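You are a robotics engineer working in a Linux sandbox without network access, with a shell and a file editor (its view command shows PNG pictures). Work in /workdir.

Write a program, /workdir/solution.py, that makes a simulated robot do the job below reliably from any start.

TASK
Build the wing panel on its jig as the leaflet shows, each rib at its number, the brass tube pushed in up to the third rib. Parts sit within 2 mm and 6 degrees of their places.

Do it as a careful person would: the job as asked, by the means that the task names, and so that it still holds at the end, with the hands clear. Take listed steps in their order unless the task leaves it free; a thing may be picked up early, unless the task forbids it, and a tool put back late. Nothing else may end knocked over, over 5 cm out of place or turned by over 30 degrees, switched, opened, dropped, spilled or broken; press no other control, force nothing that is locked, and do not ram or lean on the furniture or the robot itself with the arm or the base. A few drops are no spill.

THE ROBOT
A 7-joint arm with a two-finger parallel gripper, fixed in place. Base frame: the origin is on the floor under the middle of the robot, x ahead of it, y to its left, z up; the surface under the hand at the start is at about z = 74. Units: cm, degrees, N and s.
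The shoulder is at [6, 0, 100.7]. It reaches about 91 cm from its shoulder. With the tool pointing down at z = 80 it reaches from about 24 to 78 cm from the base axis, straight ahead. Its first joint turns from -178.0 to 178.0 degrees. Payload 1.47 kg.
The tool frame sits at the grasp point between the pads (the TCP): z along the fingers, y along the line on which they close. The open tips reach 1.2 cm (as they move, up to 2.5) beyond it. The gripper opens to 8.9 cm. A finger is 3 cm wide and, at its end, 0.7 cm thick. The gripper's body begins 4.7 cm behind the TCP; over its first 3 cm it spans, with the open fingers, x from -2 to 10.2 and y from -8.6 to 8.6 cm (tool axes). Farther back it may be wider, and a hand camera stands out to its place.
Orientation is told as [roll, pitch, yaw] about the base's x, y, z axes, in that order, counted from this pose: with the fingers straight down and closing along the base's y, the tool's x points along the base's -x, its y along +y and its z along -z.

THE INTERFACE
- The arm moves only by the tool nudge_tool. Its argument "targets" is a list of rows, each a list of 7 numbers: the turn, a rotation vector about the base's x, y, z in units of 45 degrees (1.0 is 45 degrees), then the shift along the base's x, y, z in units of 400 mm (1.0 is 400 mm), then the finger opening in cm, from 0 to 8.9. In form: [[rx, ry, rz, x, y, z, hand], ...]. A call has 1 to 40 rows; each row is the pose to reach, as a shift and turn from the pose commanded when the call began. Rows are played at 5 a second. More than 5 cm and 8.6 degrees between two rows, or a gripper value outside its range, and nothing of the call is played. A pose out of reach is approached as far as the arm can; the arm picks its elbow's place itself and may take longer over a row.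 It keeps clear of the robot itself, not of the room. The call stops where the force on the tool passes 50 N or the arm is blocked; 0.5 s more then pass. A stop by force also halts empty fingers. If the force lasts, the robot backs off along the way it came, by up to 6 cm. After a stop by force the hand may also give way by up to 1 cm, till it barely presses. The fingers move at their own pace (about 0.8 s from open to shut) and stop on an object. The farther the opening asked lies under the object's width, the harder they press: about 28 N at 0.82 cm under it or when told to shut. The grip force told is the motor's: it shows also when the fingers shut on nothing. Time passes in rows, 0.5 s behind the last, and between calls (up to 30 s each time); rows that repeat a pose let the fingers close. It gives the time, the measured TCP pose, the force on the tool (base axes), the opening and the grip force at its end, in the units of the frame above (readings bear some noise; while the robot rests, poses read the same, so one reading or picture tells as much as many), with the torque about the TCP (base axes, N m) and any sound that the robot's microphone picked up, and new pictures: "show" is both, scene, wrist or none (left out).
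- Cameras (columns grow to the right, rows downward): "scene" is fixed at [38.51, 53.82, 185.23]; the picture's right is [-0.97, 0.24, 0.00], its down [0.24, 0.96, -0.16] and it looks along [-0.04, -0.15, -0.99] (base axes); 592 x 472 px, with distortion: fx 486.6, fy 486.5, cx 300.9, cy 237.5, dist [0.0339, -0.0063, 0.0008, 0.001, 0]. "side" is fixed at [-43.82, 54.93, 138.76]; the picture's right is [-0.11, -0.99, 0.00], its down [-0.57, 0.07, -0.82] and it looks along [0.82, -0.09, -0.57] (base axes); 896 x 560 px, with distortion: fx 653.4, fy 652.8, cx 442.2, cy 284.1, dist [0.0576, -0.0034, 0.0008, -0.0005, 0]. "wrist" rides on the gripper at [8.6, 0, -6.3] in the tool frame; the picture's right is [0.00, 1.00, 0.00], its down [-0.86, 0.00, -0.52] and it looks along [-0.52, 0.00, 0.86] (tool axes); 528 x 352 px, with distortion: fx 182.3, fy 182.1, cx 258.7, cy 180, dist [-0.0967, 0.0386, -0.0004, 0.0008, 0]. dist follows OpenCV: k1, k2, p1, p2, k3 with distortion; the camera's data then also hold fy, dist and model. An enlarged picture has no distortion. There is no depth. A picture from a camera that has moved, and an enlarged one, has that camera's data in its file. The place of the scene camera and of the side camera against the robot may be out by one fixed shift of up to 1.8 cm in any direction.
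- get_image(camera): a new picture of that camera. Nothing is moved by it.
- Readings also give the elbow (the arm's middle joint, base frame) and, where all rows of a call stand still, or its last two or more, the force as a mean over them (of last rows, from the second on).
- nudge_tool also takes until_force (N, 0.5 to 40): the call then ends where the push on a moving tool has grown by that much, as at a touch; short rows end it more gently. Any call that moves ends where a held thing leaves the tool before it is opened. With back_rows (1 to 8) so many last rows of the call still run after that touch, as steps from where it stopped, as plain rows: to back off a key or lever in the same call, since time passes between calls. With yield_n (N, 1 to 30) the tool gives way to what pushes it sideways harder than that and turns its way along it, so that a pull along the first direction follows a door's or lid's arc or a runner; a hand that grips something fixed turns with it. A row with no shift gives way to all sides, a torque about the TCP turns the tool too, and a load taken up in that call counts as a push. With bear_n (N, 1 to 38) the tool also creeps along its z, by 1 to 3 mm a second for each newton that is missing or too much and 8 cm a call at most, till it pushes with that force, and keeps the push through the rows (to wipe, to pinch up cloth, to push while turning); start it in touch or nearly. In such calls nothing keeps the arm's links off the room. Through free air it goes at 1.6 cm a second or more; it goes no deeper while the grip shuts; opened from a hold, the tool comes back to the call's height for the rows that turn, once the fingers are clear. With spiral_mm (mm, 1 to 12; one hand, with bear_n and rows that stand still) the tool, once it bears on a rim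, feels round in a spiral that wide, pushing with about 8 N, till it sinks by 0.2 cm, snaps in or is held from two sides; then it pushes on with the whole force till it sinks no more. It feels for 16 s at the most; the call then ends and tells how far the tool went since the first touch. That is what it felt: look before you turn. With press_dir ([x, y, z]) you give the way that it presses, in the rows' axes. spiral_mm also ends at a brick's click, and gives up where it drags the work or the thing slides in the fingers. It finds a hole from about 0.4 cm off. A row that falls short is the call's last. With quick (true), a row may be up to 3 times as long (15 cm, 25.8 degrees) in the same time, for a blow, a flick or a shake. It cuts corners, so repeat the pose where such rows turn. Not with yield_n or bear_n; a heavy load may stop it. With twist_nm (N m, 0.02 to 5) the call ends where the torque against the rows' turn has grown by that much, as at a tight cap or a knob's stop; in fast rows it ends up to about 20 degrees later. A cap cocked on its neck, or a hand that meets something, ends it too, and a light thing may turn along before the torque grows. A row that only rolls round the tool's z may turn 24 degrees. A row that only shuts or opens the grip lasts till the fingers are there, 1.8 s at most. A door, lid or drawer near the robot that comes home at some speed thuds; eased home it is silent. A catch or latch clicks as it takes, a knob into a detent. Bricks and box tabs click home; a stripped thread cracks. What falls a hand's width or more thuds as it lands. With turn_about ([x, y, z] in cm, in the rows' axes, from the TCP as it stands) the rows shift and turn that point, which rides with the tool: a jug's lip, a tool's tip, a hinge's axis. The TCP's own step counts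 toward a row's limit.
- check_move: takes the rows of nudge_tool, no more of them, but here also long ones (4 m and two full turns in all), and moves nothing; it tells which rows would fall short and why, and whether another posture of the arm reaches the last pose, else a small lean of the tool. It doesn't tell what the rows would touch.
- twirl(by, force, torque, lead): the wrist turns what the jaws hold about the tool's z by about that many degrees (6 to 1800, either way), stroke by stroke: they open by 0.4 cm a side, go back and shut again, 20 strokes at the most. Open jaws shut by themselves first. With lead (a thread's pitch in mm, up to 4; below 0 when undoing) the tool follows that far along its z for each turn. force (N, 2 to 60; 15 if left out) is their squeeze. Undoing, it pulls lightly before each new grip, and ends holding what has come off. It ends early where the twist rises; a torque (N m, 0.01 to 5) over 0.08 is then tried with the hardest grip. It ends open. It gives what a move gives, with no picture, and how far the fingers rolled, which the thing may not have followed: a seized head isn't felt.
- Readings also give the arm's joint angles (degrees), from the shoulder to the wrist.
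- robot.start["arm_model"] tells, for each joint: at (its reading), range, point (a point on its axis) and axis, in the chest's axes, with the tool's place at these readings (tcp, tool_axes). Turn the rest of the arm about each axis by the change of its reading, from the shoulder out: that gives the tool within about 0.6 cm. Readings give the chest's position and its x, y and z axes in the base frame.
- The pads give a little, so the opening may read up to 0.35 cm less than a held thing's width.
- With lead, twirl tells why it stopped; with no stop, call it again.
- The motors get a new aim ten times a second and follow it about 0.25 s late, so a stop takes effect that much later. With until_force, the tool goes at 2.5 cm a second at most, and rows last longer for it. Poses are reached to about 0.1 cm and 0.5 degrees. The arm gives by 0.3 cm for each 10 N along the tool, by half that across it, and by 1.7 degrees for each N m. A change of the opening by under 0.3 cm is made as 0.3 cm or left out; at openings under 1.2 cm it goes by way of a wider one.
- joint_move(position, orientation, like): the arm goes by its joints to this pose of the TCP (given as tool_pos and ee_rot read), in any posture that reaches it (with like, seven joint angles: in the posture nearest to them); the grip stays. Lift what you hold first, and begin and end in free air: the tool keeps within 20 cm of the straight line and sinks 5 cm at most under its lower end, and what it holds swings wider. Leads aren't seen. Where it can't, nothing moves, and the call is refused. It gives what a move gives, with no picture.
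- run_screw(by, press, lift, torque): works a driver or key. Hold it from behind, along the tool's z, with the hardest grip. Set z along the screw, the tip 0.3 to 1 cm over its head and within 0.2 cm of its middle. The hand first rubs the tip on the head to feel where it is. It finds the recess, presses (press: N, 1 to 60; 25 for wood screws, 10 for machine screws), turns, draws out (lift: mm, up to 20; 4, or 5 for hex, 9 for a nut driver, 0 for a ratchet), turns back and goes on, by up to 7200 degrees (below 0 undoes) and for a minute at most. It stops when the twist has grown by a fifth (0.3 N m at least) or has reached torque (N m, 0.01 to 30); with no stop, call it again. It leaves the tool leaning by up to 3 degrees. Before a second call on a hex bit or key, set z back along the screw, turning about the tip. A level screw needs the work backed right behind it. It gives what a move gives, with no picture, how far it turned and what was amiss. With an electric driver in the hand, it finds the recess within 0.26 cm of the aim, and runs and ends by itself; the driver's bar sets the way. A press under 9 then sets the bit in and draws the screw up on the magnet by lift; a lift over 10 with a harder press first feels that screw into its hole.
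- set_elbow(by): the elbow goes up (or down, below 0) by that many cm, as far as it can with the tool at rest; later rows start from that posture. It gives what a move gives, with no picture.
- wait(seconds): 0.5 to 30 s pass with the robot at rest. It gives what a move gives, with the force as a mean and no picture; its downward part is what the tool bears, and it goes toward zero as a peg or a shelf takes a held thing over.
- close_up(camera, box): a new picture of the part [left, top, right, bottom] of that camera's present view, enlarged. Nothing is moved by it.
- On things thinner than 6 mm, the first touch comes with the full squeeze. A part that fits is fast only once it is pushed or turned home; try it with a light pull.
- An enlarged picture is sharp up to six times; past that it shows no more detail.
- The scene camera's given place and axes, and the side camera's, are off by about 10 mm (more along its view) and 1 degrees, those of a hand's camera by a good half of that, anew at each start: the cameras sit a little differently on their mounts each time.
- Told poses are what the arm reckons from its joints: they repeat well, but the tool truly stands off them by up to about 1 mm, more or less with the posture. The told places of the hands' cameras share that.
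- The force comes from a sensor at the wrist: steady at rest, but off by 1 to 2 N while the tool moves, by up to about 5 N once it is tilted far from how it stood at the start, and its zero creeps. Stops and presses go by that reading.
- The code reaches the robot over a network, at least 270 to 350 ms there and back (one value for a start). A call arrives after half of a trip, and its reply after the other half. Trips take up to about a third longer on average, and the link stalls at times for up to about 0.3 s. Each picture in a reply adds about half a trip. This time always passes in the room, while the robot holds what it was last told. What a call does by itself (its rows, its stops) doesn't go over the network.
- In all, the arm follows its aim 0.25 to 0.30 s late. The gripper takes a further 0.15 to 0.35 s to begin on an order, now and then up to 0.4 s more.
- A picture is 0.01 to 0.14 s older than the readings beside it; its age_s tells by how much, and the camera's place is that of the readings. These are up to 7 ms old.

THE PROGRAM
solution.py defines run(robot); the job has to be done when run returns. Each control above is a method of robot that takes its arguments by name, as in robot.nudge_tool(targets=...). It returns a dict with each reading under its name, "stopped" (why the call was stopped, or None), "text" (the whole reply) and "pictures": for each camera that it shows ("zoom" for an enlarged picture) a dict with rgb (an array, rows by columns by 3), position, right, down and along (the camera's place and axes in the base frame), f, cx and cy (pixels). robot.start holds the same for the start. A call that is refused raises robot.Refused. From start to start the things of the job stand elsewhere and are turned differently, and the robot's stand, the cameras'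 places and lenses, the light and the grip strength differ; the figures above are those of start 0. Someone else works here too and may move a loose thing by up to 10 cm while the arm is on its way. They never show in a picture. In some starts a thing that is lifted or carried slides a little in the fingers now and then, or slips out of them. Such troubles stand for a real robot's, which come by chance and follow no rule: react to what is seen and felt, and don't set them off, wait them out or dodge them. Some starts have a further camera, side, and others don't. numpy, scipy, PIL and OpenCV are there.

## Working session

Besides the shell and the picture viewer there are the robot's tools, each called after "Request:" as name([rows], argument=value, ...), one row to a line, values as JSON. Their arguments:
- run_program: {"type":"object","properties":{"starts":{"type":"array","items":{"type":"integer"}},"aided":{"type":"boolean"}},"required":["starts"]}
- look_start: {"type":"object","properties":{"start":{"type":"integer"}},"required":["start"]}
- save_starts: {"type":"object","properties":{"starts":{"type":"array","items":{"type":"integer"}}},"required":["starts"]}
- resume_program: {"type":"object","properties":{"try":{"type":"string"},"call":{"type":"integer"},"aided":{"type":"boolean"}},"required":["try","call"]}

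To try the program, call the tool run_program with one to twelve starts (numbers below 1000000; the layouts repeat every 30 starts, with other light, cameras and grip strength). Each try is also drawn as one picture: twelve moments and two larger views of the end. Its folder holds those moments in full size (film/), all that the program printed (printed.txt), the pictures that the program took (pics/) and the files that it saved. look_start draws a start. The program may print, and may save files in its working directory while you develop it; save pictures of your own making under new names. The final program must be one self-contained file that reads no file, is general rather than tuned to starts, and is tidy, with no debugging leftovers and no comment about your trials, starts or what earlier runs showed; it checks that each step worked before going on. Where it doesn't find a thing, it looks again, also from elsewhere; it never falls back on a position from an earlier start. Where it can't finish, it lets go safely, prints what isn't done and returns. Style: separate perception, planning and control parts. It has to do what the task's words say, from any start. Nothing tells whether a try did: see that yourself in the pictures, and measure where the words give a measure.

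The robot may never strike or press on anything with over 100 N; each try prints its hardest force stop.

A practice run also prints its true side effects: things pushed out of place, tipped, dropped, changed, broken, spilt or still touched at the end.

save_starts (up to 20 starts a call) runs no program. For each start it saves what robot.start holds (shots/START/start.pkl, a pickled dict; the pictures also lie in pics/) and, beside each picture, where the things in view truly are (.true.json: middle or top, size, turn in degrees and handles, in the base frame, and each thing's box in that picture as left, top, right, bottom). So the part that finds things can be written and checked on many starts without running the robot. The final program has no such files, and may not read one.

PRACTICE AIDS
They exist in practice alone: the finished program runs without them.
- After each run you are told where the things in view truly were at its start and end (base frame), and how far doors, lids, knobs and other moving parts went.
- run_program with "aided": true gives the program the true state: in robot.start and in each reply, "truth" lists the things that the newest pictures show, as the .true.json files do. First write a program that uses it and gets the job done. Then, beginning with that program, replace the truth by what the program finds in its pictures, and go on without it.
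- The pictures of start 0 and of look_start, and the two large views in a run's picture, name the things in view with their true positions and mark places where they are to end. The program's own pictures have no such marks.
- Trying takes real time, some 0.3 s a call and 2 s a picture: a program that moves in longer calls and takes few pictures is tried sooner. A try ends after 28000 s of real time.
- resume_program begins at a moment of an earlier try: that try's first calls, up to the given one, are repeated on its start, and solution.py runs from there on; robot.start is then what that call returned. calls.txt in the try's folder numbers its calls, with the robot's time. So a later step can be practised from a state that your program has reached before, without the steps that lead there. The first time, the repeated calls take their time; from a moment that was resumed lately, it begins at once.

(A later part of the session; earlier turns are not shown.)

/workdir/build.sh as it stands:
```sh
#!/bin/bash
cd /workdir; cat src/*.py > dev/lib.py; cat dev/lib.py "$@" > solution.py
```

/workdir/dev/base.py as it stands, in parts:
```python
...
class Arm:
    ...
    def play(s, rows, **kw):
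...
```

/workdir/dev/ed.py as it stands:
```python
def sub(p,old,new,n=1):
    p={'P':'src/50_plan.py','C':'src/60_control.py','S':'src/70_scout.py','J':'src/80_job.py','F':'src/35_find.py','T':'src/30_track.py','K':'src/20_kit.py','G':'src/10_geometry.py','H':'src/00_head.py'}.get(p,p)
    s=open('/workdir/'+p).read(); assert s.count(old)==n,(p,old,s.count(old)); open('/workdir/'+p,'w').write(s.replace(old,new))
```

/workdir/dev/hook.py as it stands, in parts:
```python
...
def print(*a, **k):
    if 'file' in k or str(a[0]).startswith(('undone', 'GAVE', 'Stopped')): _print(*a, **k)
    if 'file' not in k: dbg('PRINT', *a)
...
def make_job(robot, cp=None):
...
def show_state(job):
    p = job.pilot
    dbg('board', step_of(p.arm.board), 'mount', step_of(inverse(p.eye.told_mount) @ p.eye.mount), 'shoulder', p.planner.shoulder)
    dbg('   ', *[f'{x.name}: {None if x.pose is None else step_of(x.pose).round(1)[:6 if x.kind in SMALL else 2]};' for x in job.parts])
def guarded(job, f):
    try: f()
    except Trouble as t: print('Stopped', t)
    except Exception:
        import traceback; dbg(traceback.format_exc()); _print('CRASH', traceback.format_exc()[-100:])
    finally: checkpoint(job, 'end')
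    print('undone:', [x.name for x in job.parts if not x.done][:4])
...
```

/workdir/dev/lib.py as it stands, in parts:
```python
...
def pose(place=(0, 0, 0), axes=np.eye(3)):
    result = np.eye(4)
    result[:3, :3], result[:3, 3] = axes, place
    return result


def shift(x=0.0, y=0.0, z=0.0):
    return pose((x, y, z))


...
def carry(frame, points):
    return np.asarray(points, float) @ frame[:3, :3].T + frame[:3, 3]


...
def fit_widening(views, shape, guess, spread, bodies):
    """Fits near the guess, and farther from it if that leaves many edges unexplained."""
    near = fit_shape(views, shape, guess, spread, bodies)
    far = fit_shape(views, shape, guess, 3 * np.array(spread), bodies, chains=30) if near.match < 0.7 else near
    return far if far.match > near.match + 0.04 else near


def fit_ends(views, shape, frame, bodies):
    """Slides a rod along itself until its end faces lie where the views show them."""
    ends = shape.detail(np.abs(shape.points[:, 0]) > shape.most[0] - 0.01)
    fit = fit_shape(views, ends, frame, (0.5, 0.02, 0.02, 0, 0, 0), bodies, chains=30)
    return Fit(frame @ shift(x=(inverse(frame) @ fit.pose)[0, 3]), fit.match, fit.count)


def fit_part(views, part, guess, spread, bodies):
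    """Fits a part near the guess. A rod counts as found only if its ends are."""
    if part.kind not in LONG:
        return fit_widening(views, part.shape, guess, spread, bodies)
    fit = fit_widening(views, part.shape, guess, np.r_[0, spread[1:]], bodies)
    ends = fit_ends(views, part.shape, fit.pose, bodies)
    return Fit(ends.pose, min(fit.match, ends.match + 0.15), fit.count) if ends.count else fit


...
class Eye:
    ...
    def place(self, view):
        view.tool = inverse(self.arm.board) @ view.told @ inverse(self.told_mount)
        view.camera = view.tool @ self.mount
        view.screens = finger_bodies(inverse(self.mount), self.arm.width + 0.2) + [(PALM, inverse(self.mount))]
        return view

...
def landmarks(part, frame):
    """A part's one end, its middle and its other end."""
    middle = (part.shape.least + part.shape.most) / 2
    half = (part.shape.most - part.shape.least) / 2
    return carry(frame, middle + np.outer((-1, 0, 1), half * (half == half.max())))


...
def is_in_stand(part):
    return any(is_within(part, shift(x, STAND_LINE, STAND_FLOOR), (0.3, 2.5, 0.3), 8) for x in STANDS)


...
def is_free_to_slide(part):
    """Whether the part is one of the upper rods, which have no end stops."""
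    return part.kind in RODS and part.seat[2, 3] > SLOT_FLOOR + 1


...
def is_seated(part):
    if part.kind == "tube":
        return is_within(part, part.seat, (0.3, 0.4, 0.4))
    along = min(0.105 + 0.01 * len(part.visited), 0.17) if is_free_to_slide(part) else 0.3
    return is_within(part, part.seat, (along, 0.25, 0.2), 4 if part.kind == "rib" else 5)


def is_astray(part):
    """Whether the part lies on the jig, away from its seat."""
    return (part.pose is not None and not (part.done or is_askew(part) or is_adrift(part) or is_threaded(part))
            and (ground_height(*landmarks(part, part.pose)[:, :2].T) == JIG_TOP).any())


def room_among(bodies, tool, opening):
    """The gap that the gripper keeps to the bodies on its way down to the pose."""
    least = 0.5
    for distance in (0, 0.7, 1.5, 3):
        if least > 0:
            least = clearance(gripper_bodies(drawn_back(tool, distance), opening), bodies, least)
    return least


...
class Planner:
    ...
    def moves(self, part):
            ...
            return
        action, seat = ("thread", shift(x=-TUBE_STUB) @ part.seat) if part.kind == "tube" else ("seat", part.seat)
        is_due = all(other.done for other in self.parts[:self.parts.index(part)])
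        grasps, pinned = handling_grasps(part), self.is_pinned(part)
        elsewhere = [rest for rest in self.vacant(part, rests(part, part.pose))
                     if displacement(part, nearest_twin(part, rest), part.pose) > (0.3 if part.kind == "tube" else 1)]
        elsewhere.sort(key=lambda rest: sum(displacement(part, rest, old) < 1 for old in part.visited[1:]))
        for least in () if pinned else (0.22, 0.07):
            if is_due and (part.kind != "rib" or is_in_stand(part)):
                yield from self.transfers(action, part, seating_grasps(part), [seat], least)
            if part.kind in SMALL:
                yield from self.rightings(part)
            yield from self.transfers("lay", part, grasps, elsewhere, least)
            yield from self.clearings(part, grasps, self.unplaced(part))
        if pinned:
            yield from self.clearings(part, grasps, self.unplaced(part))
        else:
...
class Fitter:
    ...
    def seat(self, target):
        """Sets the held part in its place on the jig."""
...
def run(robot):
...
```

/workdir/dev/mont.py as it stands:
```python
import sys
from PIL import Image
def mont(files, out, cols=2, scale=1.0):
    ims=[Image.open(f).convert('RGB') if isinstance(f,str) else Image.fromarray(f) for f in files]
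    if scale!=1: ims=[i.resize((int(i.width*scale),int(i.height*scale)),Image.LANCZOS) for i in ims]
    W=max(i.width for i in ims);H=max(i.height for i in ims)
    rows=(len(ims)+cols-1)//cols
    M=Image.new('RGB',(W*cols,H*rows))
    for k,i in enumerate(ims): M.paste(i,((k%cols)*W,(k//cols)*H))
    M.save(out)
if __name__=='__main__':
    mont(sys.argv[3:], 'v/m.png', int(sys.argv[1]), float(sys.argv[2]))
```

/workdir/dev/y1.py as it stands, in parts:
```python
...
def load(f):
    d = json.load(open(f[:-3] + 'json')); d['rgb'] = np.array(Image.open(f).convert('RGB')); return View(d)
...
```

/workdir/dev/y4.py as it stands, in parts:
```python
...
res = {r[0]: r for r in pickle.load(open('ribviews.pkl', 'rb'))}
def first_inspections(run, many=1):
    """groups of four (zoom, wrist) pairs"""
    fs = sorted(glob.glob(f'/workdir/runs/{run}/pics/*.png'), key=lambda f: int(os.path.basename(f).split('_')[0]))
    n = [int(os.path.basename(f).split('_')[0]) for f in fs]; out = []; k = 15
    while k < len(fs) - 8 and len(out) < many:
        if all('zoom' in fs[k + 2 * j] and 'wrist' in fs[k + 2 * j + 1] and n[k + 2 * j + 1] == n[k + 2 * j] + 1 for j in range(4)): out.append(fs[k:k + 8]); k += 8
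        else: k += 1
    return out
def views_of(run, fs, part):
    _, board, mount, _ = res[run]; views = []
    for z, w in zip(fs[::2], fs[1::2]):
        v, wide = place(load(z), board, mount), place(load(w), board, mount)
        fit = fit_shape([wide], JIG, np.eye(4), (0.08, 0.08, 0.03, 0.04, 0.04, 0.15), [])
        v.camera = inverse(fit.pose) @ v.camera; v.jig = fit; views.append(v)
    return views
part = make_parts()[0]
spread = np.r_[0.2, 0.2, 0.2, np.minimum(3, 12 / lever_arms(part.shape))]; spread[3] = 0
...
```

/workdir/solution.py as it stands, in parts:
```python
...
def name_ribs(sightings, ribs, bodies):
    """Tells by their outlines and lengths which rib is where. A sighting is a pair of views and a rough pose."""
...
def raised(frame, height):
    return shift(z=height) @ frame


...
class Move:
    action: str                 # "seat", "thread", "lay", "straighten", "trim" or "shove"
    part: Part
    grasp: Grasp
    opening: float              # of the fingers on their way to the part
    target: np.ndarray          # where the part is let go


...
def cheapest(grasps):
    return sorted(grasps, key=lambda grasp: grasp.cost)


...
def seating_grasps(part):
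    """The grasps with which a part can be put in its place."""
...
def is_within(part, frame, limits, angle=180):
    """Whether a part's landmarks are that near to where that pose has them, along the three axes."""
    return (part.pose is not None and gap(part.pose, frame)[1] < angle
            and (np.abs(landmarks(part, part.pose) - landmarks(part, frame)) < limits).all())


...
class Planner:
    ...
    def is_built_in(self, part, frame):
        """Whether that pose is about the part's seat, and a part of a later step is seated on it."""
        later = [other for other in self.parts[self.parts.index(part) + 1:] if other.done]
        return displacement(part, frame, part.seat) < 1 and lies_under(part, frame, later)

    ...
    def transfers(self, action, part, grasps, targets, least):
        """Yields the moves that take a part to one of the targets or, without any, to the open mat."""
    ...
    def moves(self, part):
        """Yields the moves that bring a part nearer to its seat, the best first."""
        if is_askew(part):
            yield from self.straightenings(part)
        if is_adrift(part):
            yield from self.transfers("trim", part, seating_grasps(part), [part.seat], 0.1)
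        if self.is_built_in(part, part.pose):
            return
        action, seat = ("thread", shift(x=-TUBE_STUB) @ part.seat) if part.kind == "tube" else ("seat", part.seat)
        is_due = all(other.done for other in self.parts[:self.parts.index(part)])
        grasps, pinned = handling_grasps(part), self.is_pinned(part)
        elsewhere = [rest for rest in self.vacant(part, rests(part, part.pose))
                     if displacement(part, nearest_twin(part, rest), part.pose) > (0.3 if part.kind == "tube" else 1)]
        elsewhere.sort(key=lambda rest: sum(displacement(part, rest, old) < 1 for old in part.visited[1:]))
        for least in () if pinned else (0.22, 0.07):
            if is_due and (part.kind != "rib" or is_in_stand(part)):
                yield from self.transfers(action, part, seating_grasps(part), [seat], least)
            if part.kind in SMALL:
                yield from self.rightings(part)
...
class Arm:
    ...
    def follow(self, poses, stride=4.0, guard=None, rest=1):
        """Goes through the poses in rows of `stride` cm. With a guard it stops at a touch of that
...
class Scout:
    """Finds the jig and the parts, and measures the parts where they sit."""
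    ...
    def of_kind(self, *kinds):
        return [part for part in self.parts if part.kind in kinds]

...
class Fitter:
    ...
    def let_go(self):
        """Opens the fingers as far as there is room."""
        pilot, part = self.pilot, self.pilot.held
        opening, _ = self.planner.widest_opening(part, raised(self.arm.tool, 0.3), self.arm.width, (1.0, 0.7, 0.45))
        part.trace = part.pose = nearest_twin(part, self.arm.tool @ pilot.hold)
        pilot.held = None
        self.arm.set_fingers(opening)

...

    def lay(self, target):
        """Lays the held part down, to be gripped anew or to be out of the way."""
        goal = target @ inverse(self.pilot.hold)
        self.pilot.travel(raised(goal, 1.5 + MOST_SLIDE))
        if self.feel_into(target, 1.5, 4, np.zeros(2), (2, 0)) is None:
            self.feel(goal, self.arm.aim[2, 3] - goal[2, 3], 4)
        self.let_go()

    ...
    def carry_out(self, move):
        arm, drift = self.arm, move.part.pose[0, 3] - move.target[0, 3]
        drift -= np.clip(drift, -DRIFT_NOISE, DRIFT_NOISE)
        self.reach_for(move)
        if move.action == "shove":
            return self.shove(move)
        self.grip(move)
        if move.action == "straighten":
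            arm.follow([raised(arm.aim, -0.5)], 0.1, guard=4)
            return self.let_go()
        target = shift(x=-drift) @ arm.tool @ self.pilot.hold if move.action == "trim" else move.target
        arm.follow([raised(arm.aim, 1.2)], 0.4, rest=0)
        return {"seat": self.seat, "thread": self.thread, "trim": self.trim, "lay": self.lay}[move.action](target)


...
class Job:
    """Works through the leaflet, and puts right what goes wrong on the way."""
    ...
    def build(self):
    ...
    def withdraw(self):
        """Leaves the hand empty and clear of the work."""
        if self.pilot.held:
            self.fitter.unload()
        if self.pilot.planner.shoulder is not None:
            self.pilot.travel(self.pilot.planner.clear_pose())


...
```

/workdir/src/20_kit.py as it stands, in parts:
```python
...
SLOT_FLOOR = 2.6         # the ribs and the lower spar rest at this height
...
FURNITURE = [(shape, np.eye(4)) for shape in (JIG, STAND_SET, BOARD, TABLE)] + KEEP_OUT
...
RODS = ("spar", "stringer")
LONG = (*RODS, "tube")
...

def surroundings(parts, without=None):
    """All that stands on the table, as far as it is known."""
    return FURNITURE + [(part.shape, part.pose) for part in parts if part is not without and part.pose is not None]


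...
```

View /workdir/v/m.png

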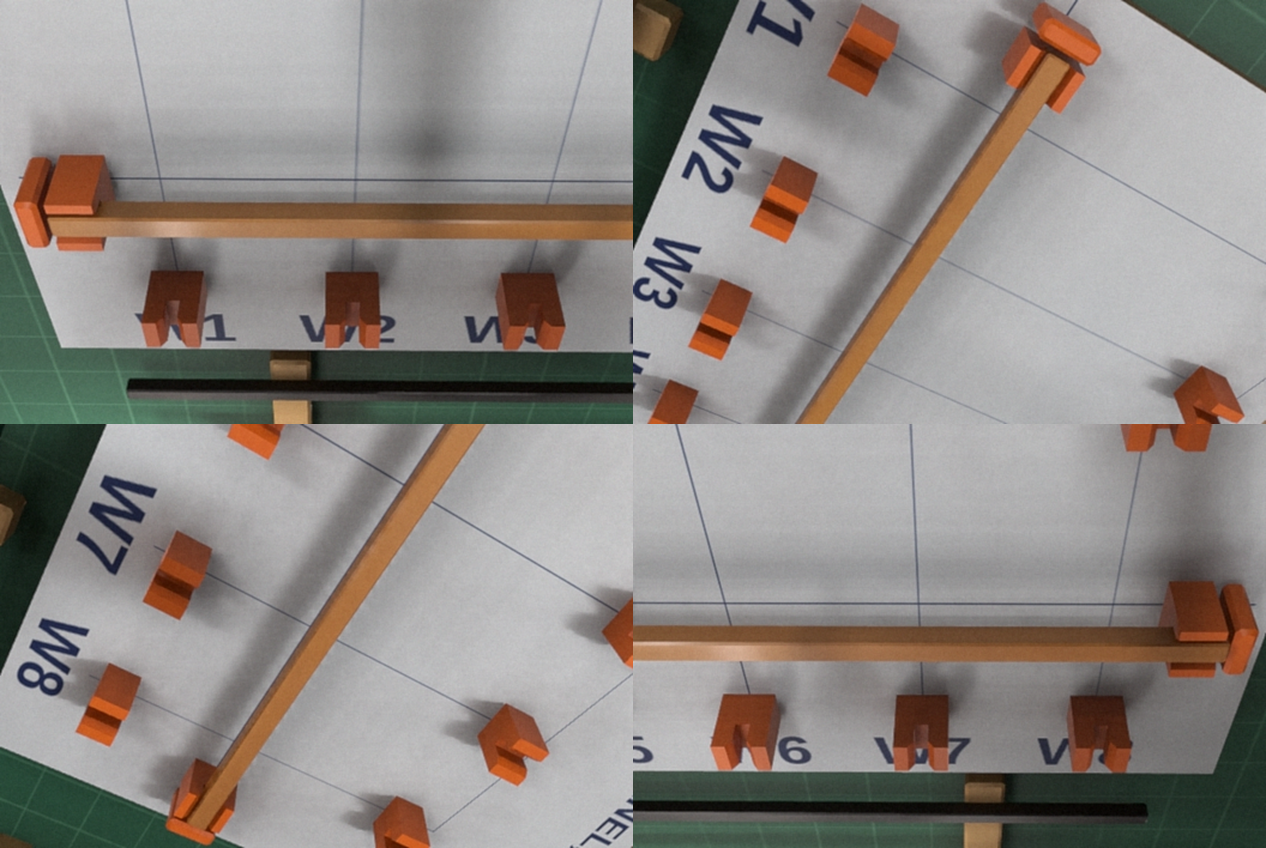

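```bash
cd /workdir/dev; python3 - <<'EOF'
from ed import sub
sub('T', '''    """Fits a part near the guess. A rod counts as found only if its ends are."""
    if part.kind not in LONG:
        return fit_widening(views, part.shape, guess, spread, bodies)
    fit = fit_widening(views, part.shape, guess, np.r_[0, spread[1:]], bodies)
''', '''    """Fits a part near the guess. A rod counts as found only if its ends are, unless it lies
    down between the end stops, which hide them and leave it no play."""
    if part.kind not in LONG:
        return fit_widening(views, part.shape, guess, spread, bodies)
    fit = fit_widening(views, part.shape, guess, np.r_[0, spread[1:]], bodies)
    axis = carry(fit.pose, np.outer((-1, 1), part.shape.most * (1, 0, 0)))
    if has_end_stops(part) and np.abs(axis - part.seat[:3, 3])[:, 1:].max() < 0.2:
        return replace(fit, pose=shift(x=-fit.pose[0, 3]) @ fit.pose)
''')
sub('K', '''def surroundings(parts, without=None):''', '''def has_end_stops(part):
    """Whether the part is the lower spar."""
    return part.kind in RODS and part.seat[2, 3] < SLOT_FLOOR + 1


def surroundings(parts, without=None):''')
sub('P', '''    return part.kind in RODS and part.seat[2, 3] > SLOT_FLOOR + 1
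''', '''    return part.kind in RODS and not has_end_stops(part)
''')
sub('P', '''def room_among(bodies, tool, opening):''', '''def is_ready(part):
    """Whether the part can be measured well enough where it is to be taken straight to its seat."""
    return is_in_stand(part) if part.kind == "rib" else not (has_end_stops(part) and is_astray(part))


def room_among(bodies, tool, opening):''')
sub('P', '''            if is_due and (part.kind != "rib" or is_in_stand(part)):''', '''            if is_due and is_ready(part):''')
EOF
cd ..; ./build.sh; cat > dev/y5.py <<'EOF'
from y4 import *
def job(run):
    _, board, mount, _ = res[run]
    views = views_of(run, first_inspections(run)[0], part); out = []
    for share in (.25, 1):
        f = fit_part(views, part, part.seat, share * spread, FURNITURE); out.append(f)
    f = max(out, key=lambda f: f.match); part.pose = f.pose
    e = fit_ends(views, part.shape, f.pose, FURNITURE)
    fs = sorted(glob.glob(f'/workdir/runs/{run}/pics/*wrist.png'), key=lambda f: int(os.path.basename(f).split('_')[0]))[2:6]
    empty = fit_part([place(load(x), board, mount) for x in fs], part, part.seat, spread, FURNITURE)
    return f'{run[9:]}: m {f.match:.2f} seated {bool(is_seated(part))} off {np.abs(landmarks(part, f.pose) - landmarks(part, part.seat)).max():.2f} ends {e.match:.2f} x {e.pose[0,3]:+.2f} | empty jig {empty.match:.2f}'
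if __name__ == '__main__':
    with Pool(2) as pool: print('\n'.join(pool.map(job, [r for r in res if r[:3] in ('030', '032')])))
EOF
export OMP_NUM_THREADS=1 OPENBLAS_NUM_THREADS=1; cd dev; time python3 y5.py
```

```text
120: m 0.70 seated True off 0.02 ends 0.72 x -0.08 | empty jig 0.55
121: m 0.76 seated True off 0.06 ends 0.91 x -0.05 | empty jig 0.57
122: m 0.75 seated True off 0.06 ends 0.70 x -0.05 | empty jig 0.53
123: m 0.72 seated True off 0.08 ends 0.75 x +0.06 | empty jig 0.52
124: m 0.71 seated True off 0.06 ends 0.95 x -0.08 | empty jig 0.48
126: m 0.75 seated True off 0.04 ends 0.59 x -0.03 | empty jig 0.54
128: m 0.74 seated True off 0.02 ends 0.66 x -0.02 | empty jig 0.45
129: m 0.75 seated True off 0.04 ends 0.67 x -0.02 | empty jig 0.51
53: m 0.74 seated True off 0.06 ends 0.76 x -0.07 | empty jig 0.53
83: m 0.76 seated True off 0.04 ends 0.66 x +0.03 | empty jig 0.55
130: m 0.74 seated True off 0.04 ends 0.63 x -0.01 | empty jig 0.50
131: m 0.75 seated True off 0.03 ends 0.60 x +0.02 | empty jig 0.54
133: m 0.75 seated True off 0.04 ends 0.54 x +0.03 | empty jig 0.51
135: m 0.71 seated True off 0.05 ends 0.72 x +0.08 | empty jig 0.52
137: m 0.74 seated True off 0.05 ends 0.22 x -0.10 | empty jig 0.55
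139: m 0.63 seated False off 0.59 ends 0.48 x -0.03 | empty jig 0.48
142: m 0.67 seated False off 0.62 ends 0.53 x +0.03 | empty jig 0.53
143: m 0.57 seated True off 0.04 ends 0.67 x -0.00 | empty jig 0.54
145: m 0.76 seated True off 0.02 ends 0.78 x +0.01 | empty jig 0.53
147: m 0.73 seated True off 0.04 ends 0.75 x -0.13 | empty jig 0.51
149: m 0.77 seated True off 0.04 ends 0.66 x -0.00 | empty jig 0.45
152: m 0.76 seated True off 0.04 ends 0.69 x -0.03 | empty jig 0.50
real	0m33.531s
user	0m57.836s
sys	0m7.071s
```

```bash
cd /workdir; tail -260 runs/032_start152/calls.txt | awk '{printf "%s", substr($4,1,1)}'; echo; ls runs/032_start152/pics | grep png | sort -n | tail -75 | sed 's/.png//; s/_zoom/z/; s/_wrist/w/' | tr '\n' ' '; echo; for s in 130 131 133 135 137 139 143 145 147 149 152; do echo -n "$s:$(wc -l < runs/032_start$s/calls.txt) "; done
```

```text
nnnnnnnnnnncnnnnnnnnnncncncncgncgncgncgncgncgncgncgncgncgncgncgncgncgncgncgncgcncnnnnnnnnnnnnnnnnnnncnnnnnnnnnncncncncgncgncgncgncgncgncgncgncgcncnnnnnnnnnnnnnnnnnnncncncnnnnnnnnnnnnnnnnncgncgncgncgncgncgncgncgncgnnnnnnnnnnnnncgncgnncgncgncgncgncgncgncgncgncgn
839z 840w 842z 843w 845z 846w 848z 849w 852z 872z 884z 886z 888z 890z 891w 893z 894w 896z 897w 899z 900w 902z 903w 905z 906w 908z 909w 911z 912w 914z 915w 919z 939z 941z 943z 961z 962w 964z 965w 967z 968w 970z 971w 974z 975w 977z 978w 980z 981w 983z 984w 986z 987w 1001z 1002w 1004z 1005w 1008z 1009w 1011z 1012w 1014z 1015w 1018z 1019w 1021z 1022w 1024z 1025w 1027z 1028w 1030z 1031w 1033z 1034w 
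130:711 131:749 133:766 135:1185 137:992 139:906 143:813 145:741 147:865 149:965 152:973 
```

```bash
cd /workdir/dev; python3 - <<'EOF'
from ed import sub
sub('T', '''    """Fits a part near the guess. A rod counts as found only if its ends are, unless it lies
    down between the end stops, which hide them and leave it no play."""''', '''    """Fits a part near the guess. A rod counts as found only if its ends are, unless it lies
    in the spar's holders, which hide them and leave it little play."""''')
sub('T', '''    axis = carry(fit.pose, np.outer((-1, 1), part.shape.most * (1, 0, 0)))
    if has_end_stops(part) and np.abs(axis - part.seat[:3, 3])[:, 1:].max() < 0.2:
''', '''    if is_in_holders(part, fit.pose):
''')
sub('K', '''def surroundings(parts, without=None):''', '''def is_in_holders(part, frame):
    """Whether the part is the lower spar and at that pose lies in its holders, though one end may be up on a stop."""
    _, aside, above = (carry(frame, np.outer((-1, 1), part.shape.most * (1, 0, 0))) - part.seat[:3, 3]).T
    return has_end_stops(part) and np.abs(aside).max() < 0.3 and abs(above.min()) < 0.2 and above.max() < 0.9


def surroundings(parts, without=None):''')
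sub('P', '''    action: str                 # "seat", "thread", "lay", "straighten", "trim" or "shove"''',
         '''    action: str                 # "seat", "thread", "lay", "straighten", "trim", "ease" or "shove"''')
sub('P', '''        if self.is_built_in(part, part.pose):
            return
''', '''        if self.is_built_in(part, part.pose):
            return
        if is_in_holders(part, part.pose):
            yield from self.transfers("ease", part, cheapest(seating_grasps(part))[:2], [part.pose], 0.1)
''')
sub('J', '''    def lay(self, target):''', '''    def ease(self):
        """Draws the lower spar, which lies with one end up on a stop, against the other stop, and lets it drop in."""
        along = (self.arm.tool @ self.pilot.hold)[:3, 0]
        self.arm.follow([shift(x=-0.8 * np.sign(along[0] * along[2])) @ self.arm.aim], 0.06, guard=3)
        self.let_go()

    def lay(self, target):''')
sub('J', '''        if move.action == "straighten":
            arm.follow([raised(arm.aim, -0.5)], 0.1, guard=4)
''', '''        if move.action == "ease":
            return self.ease()
        if move.action == "straighten":
            arm.follow([raised(arm.aim, -0.5)], 0.1, guard=4)
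''')
EOF
cd ..; ./build.sh; awk 'length>120' solution.py; cat dev/full.py; sed -n 120,140p dev/hook.py
python3 - <<'EOF'
import glob,os,sys
sys.path.insert(0,'dev')
from mont import mont
fs=sorted(glob.glob('runs/032_start152/pics/*zoom.png'),key=lambda f:int(os.path.basename(f).split('_')[0]))
n=[int(os.path.basename(f).split('_')[0]) for f in fs]
sel=[f for k,f in enumerate(fs) if n[k]>700 and n[k]-n[k-1]>=19 and n[k]<945]+[f for f,m in zip(fs,n) if m in (941,943)]
print(sel); mont(sel[-6:],'v/m.png',3,1)
EOF
```

```text
def run(robot):
    job = make_job(robot)
    guarded(job, lambda: (job.build(), job.withdraw()))
def guarded(job, f):
    try: f()
    except Trouble as t: print('Stopped', t)
    except Exception:
        import traceback; dbg(traceback.format_exc()); _print('CRASH', traceback.format_exc()[-100:])
    finally: checkpoint(job, 'end')
    print('undone:', [x.name for x in job.parts if not x.done][:4])
_ho0 = hole_offset
def hole_offset(*a):
    r = _ho0(*a); dbg('  HOLE', r); return r
_bu0 = Fitter.butt
def _butt(s, t):
    r = _bu0(s, t); dbg('  BUTT', round(r, 3)); return r
Fitter.butt = _butt
_sl0 = Fitter.is_slotted
def _slotted(s, g):
    r = _sl0(s, g); dbg('  SLOTTED', r); return r
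Fitter.is_slotted = _slotted
['runs/032_start152/pics/715_zoom.png', 'runs/032_start152/pics/781_zoom.png', 'runs/032_start152/pics/872_zoom.png', 'runs/032_start152/pics/939_zoom.png', 'runs/032_start152/pics/941_zoom.png', 'runs/032_start152/pics/943_zoom.png']
```

View /workdir/v/m.png

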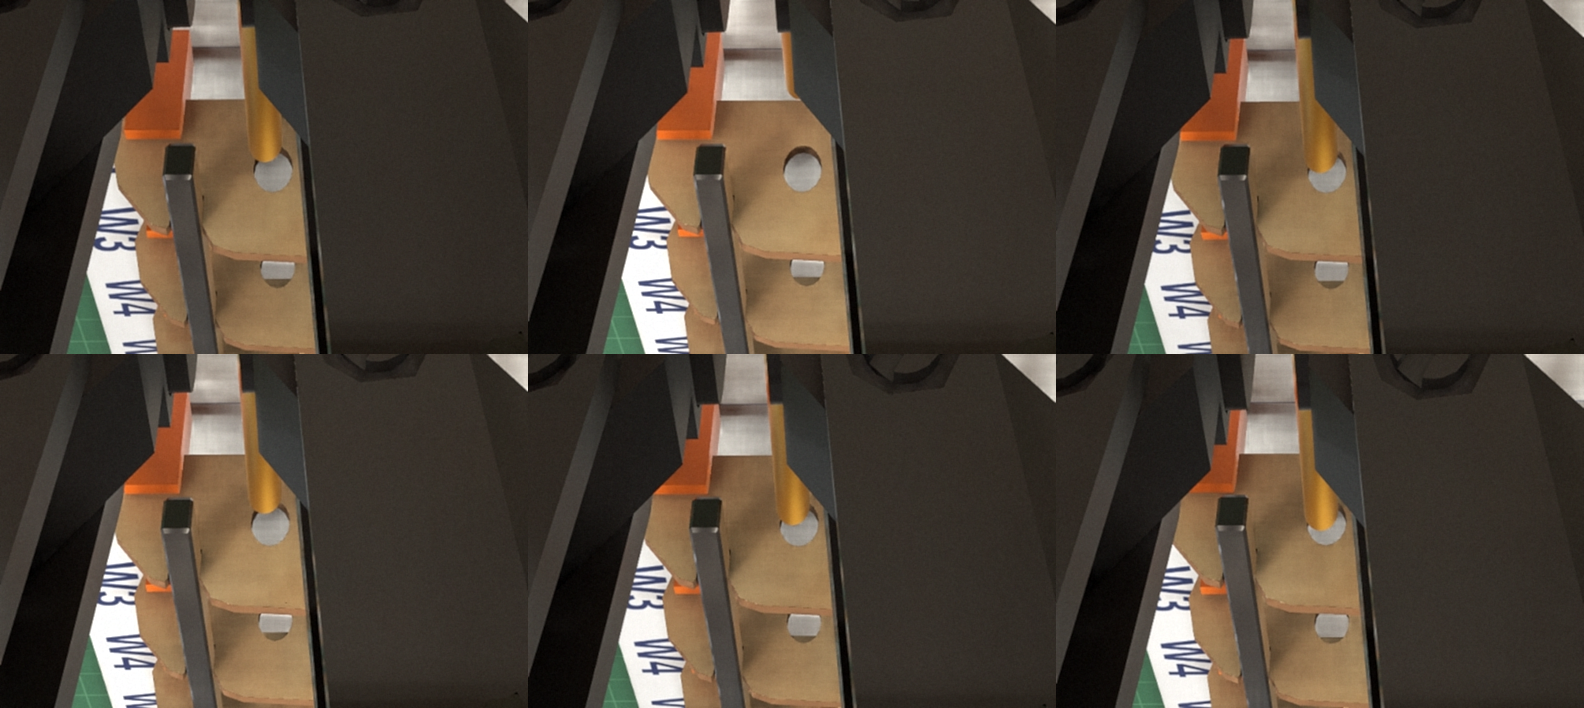

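```bash
cd /workdir/dev; python3 - <<'EOF'
from ed import sub
sub('S', '''                break
            guess = part.pose

''', '''                break
            guess = part.pose
        if part.kind == "rib" and part.pose is not None and (part.trace is None or not is_within(part, part.trace, 1)):
            self.tell_apart(part, views)

    def tell_apart(self, rib, views):
        """Hands the pose at which a rib was found on to another missing rib, if it is really that one."""
        rivals = [other for other in self.of_kind("rib") if other is rib or other.pose is None]
        for other, frame in name_ribs([(views, rib.pose)], rivals, surroundings(self.parts, rib)).items():
            if other is not rib:
                other.pose, rib.pose = frame, None

''')
EOF
cat > e5.py <<'EOF'


def run(robot):
    n = int(_os.getcwd().split('start')[-1])
    job = make_job(robot)
    if n == 142:
        survey = Scout.survey_ribs
        def partial(s):
            survey(s); show_state(job)
            for rib in s.of_kind('rib'):
                if rib.pose[0, 3] < 0: rib.pose = None
        Scout.survey_ribs = partial
    job.fitter.biases['spar'] = np.array([{142: .2, 139: -.3, 135: .45, 147: -.15}[n], 0])
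    advance = Job.advance
    def short(s, part):
        if part is not s.parts[0]: raise StopIteration
        advance(s, part)
    Job.advance = short
    def go():
        try: job.build()
        except StopIteration: job.withdraw()
    guarded(job, go)
EOF
cd ..; ./build.sh; awk 'length>120' solution.py; ./build.sh dev/hook.py dev/e5.py
```

```text
(no output)
```

Request:
run_program(starts=[142,139,135,147])

```text
start 142: the program ran to its end; ended at 852 s after 354 calls; force stops 0; side effects: none; picture: runs/033_start142/film.png
truly, at the start (base frame, cm): panel rib middle [62.7, 27.8, 77.3], turned -45.0 degrees; panel rib middle [19.0, 70.9, 77.3], turned -45.0 degrees; panel rib middle [11.4, 78.0, 77.3], turned -45.0 degrees; panel rib middle [69.2, 19.6, 77.3], turned -45.0 degrees; panel rib middle [21.9, 66.4, 77.3], turned -45.0 degrees; panel rib middle [65.0, 22.8, 77.3], turned -45.0 degrees; panel rib middle [14.0, 73.3, 77.3], turned -45.0 degrees; panel rib middle [57.1, 29.6, 77.3], turned -45.0 degrees; spruce spar middle [26.0, 34.5, 77.0], turned -45.0 degrees; spruce spar middle [28.2, 36.7, 77.0], turned -45.0 degrees; carbon stringer middle [30.4, 38.9, 76.9], turned -45.0 degrees; carbon stringer middle [32.6, 41.1, 76.9], turned -45.0 degrees; servo mount middle [46.8, 25.0, 76.0], turned 160.0 degrees; aileron servo middle [51.3, 27.6, 76.9], turned 55.0 degrees; joiner tube middle [6.4, 60.1, 76.9], turned -45.0 degrees; wing board middle [36.8, 45.3, 75.5], turned -45.0 degrees
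truly, at the end (base frame, cm): panel rib middle [62.7, 27.8, 77.3], turned -45.0 degrees; panel rib middle [19.0, 70.9, 77.3], turned -45.0 degrees; panel rib middle [11.4, 78.0, 77.3], turned -45.0 degrees; panel rib middle [69.2, 19.6, 77.3], turned -45.0 degrees; panel rib middle [21.9, 66.4, 77.3], turned -45.0 degrees; panel rib middle [65.0, 22.8, 77.3], turned -45.0 degrees; panel rib middle [14.0, 73.3, 77.3], turned -45.0 degrees; panel rib middle [57.1, 29.6, 77.3], turned -45.0 degrees; spruce spar middle [26.0, 34.5, 77.0], turned -45.0 degrees; spruce spar middle [39.2, 47.6, 78.4], turned -45.0 degrees; carbon stringer middle [30.4, 38.9, 76.9], turned -45.0 degrees; carbon stringer middle [32.6, 41.1, 76.9], turned -45.0 degrees; servo mount middle [46.8, 25.0, 76.0], turned 160.0 degrees; aileron servo middle [51.3, 27.6, 76.9], turned 55.0 degrees; joiner tube middle [6.4, 60.1, 76.9], turned -45.0 degrees; wing jig middle [41.4, 49.9, 77.1], turned -45.0 degrees
undone: ['rib W1', 'rib W2', 'rib W3', 'rib W4']

start 139: the program ran to its end; ended at 335 s after 130 calls; force stops 0; side effects: none; picture: runs/033_start139/film.png
truly, at the start (base frame, cm): panel rib middle [55.6, 20.7, 77.3], turned -45.0 degrees; panel rib middle [11.9, 63.8, 77.3], turned -45.0 degrees; panel rib middle [4.3, 70.9, 77.3], turned -45.0 degrees; panel rib middle [62.2, 12.5, 77.3], turned -45.0 degrees; panel rib middle [14.8, 59.4, 77.3], turned -45.0 degrees; panel rib middle [58.0, 15.7, 77.3], turned -45.0 degrees; panel rib middle [6.9, 66.2, 77.3], turned -45.0 degrees; panel rib middle [50.1, 22.5, 77.3], turned -45.0 degrees; spruce spar middle [18.9, 27.4, 77.0], turned -45.0 degrees; spruce spar middle [21.1, 29.6, 77.0], turned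 -45.0 degrees; carbon stringer middle [23.3, 31.8, 76.9], turned -45.0 degrees; carbon stringer middle [25.5, 34.0, 76.9], turned -45.0 degrees; servo mount middle [50.7, 5.5, 76.0], turned -107.0 degrees; aileron servo middle [58.2, 4.2, 76.9], turned 129.0 degrees; joiner tube middle [-0.7, 53.0, 76.9], turned -45.0 degrees; wing jig middle [34.3, 42.8, 77.1], turned -45.0 degrees
truly, at the end (base frame, cm): panel rib middle [55.6, 20.7, 77.3], turned -45.0 degrees; panel rib middle [11.9, 63.8, 77.3], turned -45.0 degrees; panel rib middle [4.3, 70.9, 77.3], turned -45.0 degrees; panel rib middle [62.2, 12.5, 77.3], turned -45.0 degrees; panel rib middle [14.8, 59.4, 77.3], turned -45.0 degrees; panel rib middle [58.0, 15.7, 77.3], turned -45.0 degrees; panel rib middle [6.9, 66.2, 77.3], turned -45.0 degrees; panel rib middle [50.1, 22.5, 77.3], turned -45.0 degrees; spruce spar middle [18.9, 27.4, 77.0], turned -45.0 degrees; spruce spar middle [32.1, 40.4, 78.4], turned -45.0 degrees; carbon stringer middle [23.3, 31.8, 76.9], turned -45.0 degrees; carbon stringer middle [25.5, 34.0, 76.9], turned -45.0 degrees; servo mount middle [50.7, 5.5, 76.0], turned -107.0 degrees; aileron servo middle [58.2, 4.2, 76.9], turned 129.0 degrees; joiner tube middle [-0.7, 53.0, 76.9], turned -45.0 degrees; wing jig middle [34.3, 42.8, 77.1], turned -45.0 degrees
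undone: ['rib W1', 'rib W2', 'rib W3', 'rib W4']

start 135: the program ran to its end; ended at 355 s after 163 calls; force stops 0; side effects: none; picture: runs/033_start135/film.png
truly, at the start (base frame, cm): panel rib middle [48.9, -14.7, 77.3], turned -90.0 degrees; panel rib middle [48.6, 46.7, 77.3], turned -90.0 degrees; panel rib middle [48.2, 57.1, 77.3], turned -90.0 degrees; panel rib middle [47.8, -25.1, 77.3], turned -90.0 degrees; panel rib middle [47.5, 41.5, 77.3], turned -90.0 degrees; panel rib middle [47.1, -19.9, 77.3], turned -90.0 degrees; panel rib middle [46.7, 51.9, 77.3], turned -90.0 degrees; panel rib middle [46.3, -9.5, 77.3], turned -90.0 degrees; spruce spar middle [27.8, 16.0, 77.0], turned -90.0 degrees; spruce spar middle [30.9, 16.0, 77.0], turned -90.0 degrees; carbon stringer middle [34.0, 16.0, 76.9], turned -90.0 degrees; carbon stringer middle [37.1, 16.0, 76.9], turned -90.0 degrees; servo mount middle [37.5, -12.7, 76.0], turned 93.0 degrees; aileron servo middle [36.8, -20.4, 76.9], turned -106.0 degrees; joiner tube middle [32.0, 48.0, 76.9], turned -90.0 degrees; wing jig middle [49.5, 16.0, 77.1], turned -90.0 degrees
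truly, at the end (base frame, cm): panel rib middle [48.9, -14.7, 77.3], turned -90.0 degrees; panel rib middle [48.6, 46.7, 77.3], turned -90.0 degrees; panel rib middle [48.2, 57.1, 77.3], turned -90.0 degrees; panel rib middle [47.8, -25.1, 77.3], turned -90.0 degrees; panel rib middle [47.5, 41.5, 77.3], turned -90.0 degrees; panel rib middle [47.1, -19.9, 77.3], turned -90.0 degrees; panel rib middle [46.7, 51.9, 77.3], turned -90.0 degrees; panel rib middle [46.3, -9.5, 77.3], turned -90.0 degrees; spruce spar middle [27.8, 16.0, 77.0], turned -90.0 degrees; spruce spar middle [46.3, 16.0, 78.4], turned -90.0 degrees; carbon stringer middle [34.0, 16.0, 76.9], turned -90.0 degrees; carbon stringer middle [37.1, 16.0, 76.9], turned -90.0 degrees; servo mount middle [37.5, -12.7, 76.0], turned 93.0 degrees; aileron servo middle [36.8, -20.4, 76.9], turned -106.0 degrees; joiner tube middle [32.0, 48.0, 76.9], turned -90.0 degrees; wing jig middle [49.5, 16.0, 77.1], turned -90.0 degrees
undone: ['rib W1', 'rib W2', 'rib W3', 'rib W4']

start 147: the program ran to its end; ended at 251 s after 103 calls; force stops 0; side effects: none; picture: runs/033_start147/film.png
truly, at the start (base frame, cm): panel rib middle [62.7, 27.8, 77.3], turned -45.0 degrees; panel rib middle [19.0, 70.9, 77.3], turned -45.0 degrees; panel rib middle [11.4, 78.0, 77.3], turned -45.0 degrees; panel rib middle [69.2, 19.6, 77.3], turned -45.0 degrees; panel rib middle [21.9, 66.4, 77.3], turned -45.0 degrees; panel rib middle [65.0, 22.8, 77.3], turned -45.0 degrees; panel rib middle [14.0, 73.3, 77.3], turned -45.0 degrees; panel rib middle [57.1, 29.6, 77.3], turned -45.0 degrees; spruce spar middle [26.0, 34.5, 77.0], turned -45.0 degrees; spruce spar middle [28.2, 36.7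, 77.0], turned -45.0 degrees; carbon stringer middle [30.4, 38.9, 76.9], turned -45.0 degrees; carbon stringer middle [32.6, 41.1, 76.9], turned -45.0 degrees; servo mount middle [66.9, 12.0, 76.0], turned 76.0 degrees; aileron servo middle [63.2, 5.1, 75.4], turned 8.0 degrees; joiner tube middle [6.4, 60.1, 76.9], turned -45.0 degrees; wing board middle [36.8, 45.3, 75.5], turned -45.0 degrees
truly, at the end (base frame, cm): panel rib middle [62.7, 27.8, 77.3], turned -45.0 degrees; panel rib middle [19.0, 70.9, 77.3], turned -45.0 degrees; panel rib middle [11.4, 78.0, 77.3], turned -45.0 degrees; panel rib middle [69.2, 19.6, 77.3], turned -45.0 degrees; panel rib middle [21.9, 66.4, 77.3], turned -45.0 degrees; panel rib middle [65.0, 22.8, 77.3], turned -45.0 degrees; panel rib middle [14.0, 73.3, 77.3], turned -45.0 degrees; panel rib middle [57.1, 29.6, 77.3], turned -45.0 degrees; spruce spar middle [26.0, 34.5, 77.0], turned -45.0 degrees; spruce spar middle [39.0, 47.7, 78.4], turned -45.0 degrees; carbon stringer middle [30.4, 38.9, 76.9], turned -45.0 degrees; carbon stringer middle [32.6, 41.1, 76.9], turned -45.0 degrees; servo mount middle [66.9, 12.0, 76.0], turned 76.0 degrees; aileron servo middle [63.2, 5.1, 75.4], turned 8.0 degrees; joiner tube middle [6.4, 60.1, 76.9], turned -45.0 degrees; wing jig middle [41.4, 49.9, 77.1], turned -45.0 degrees
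undone: ['rib W1', 'rib W2', 'rib W3', 'rib W4']
```

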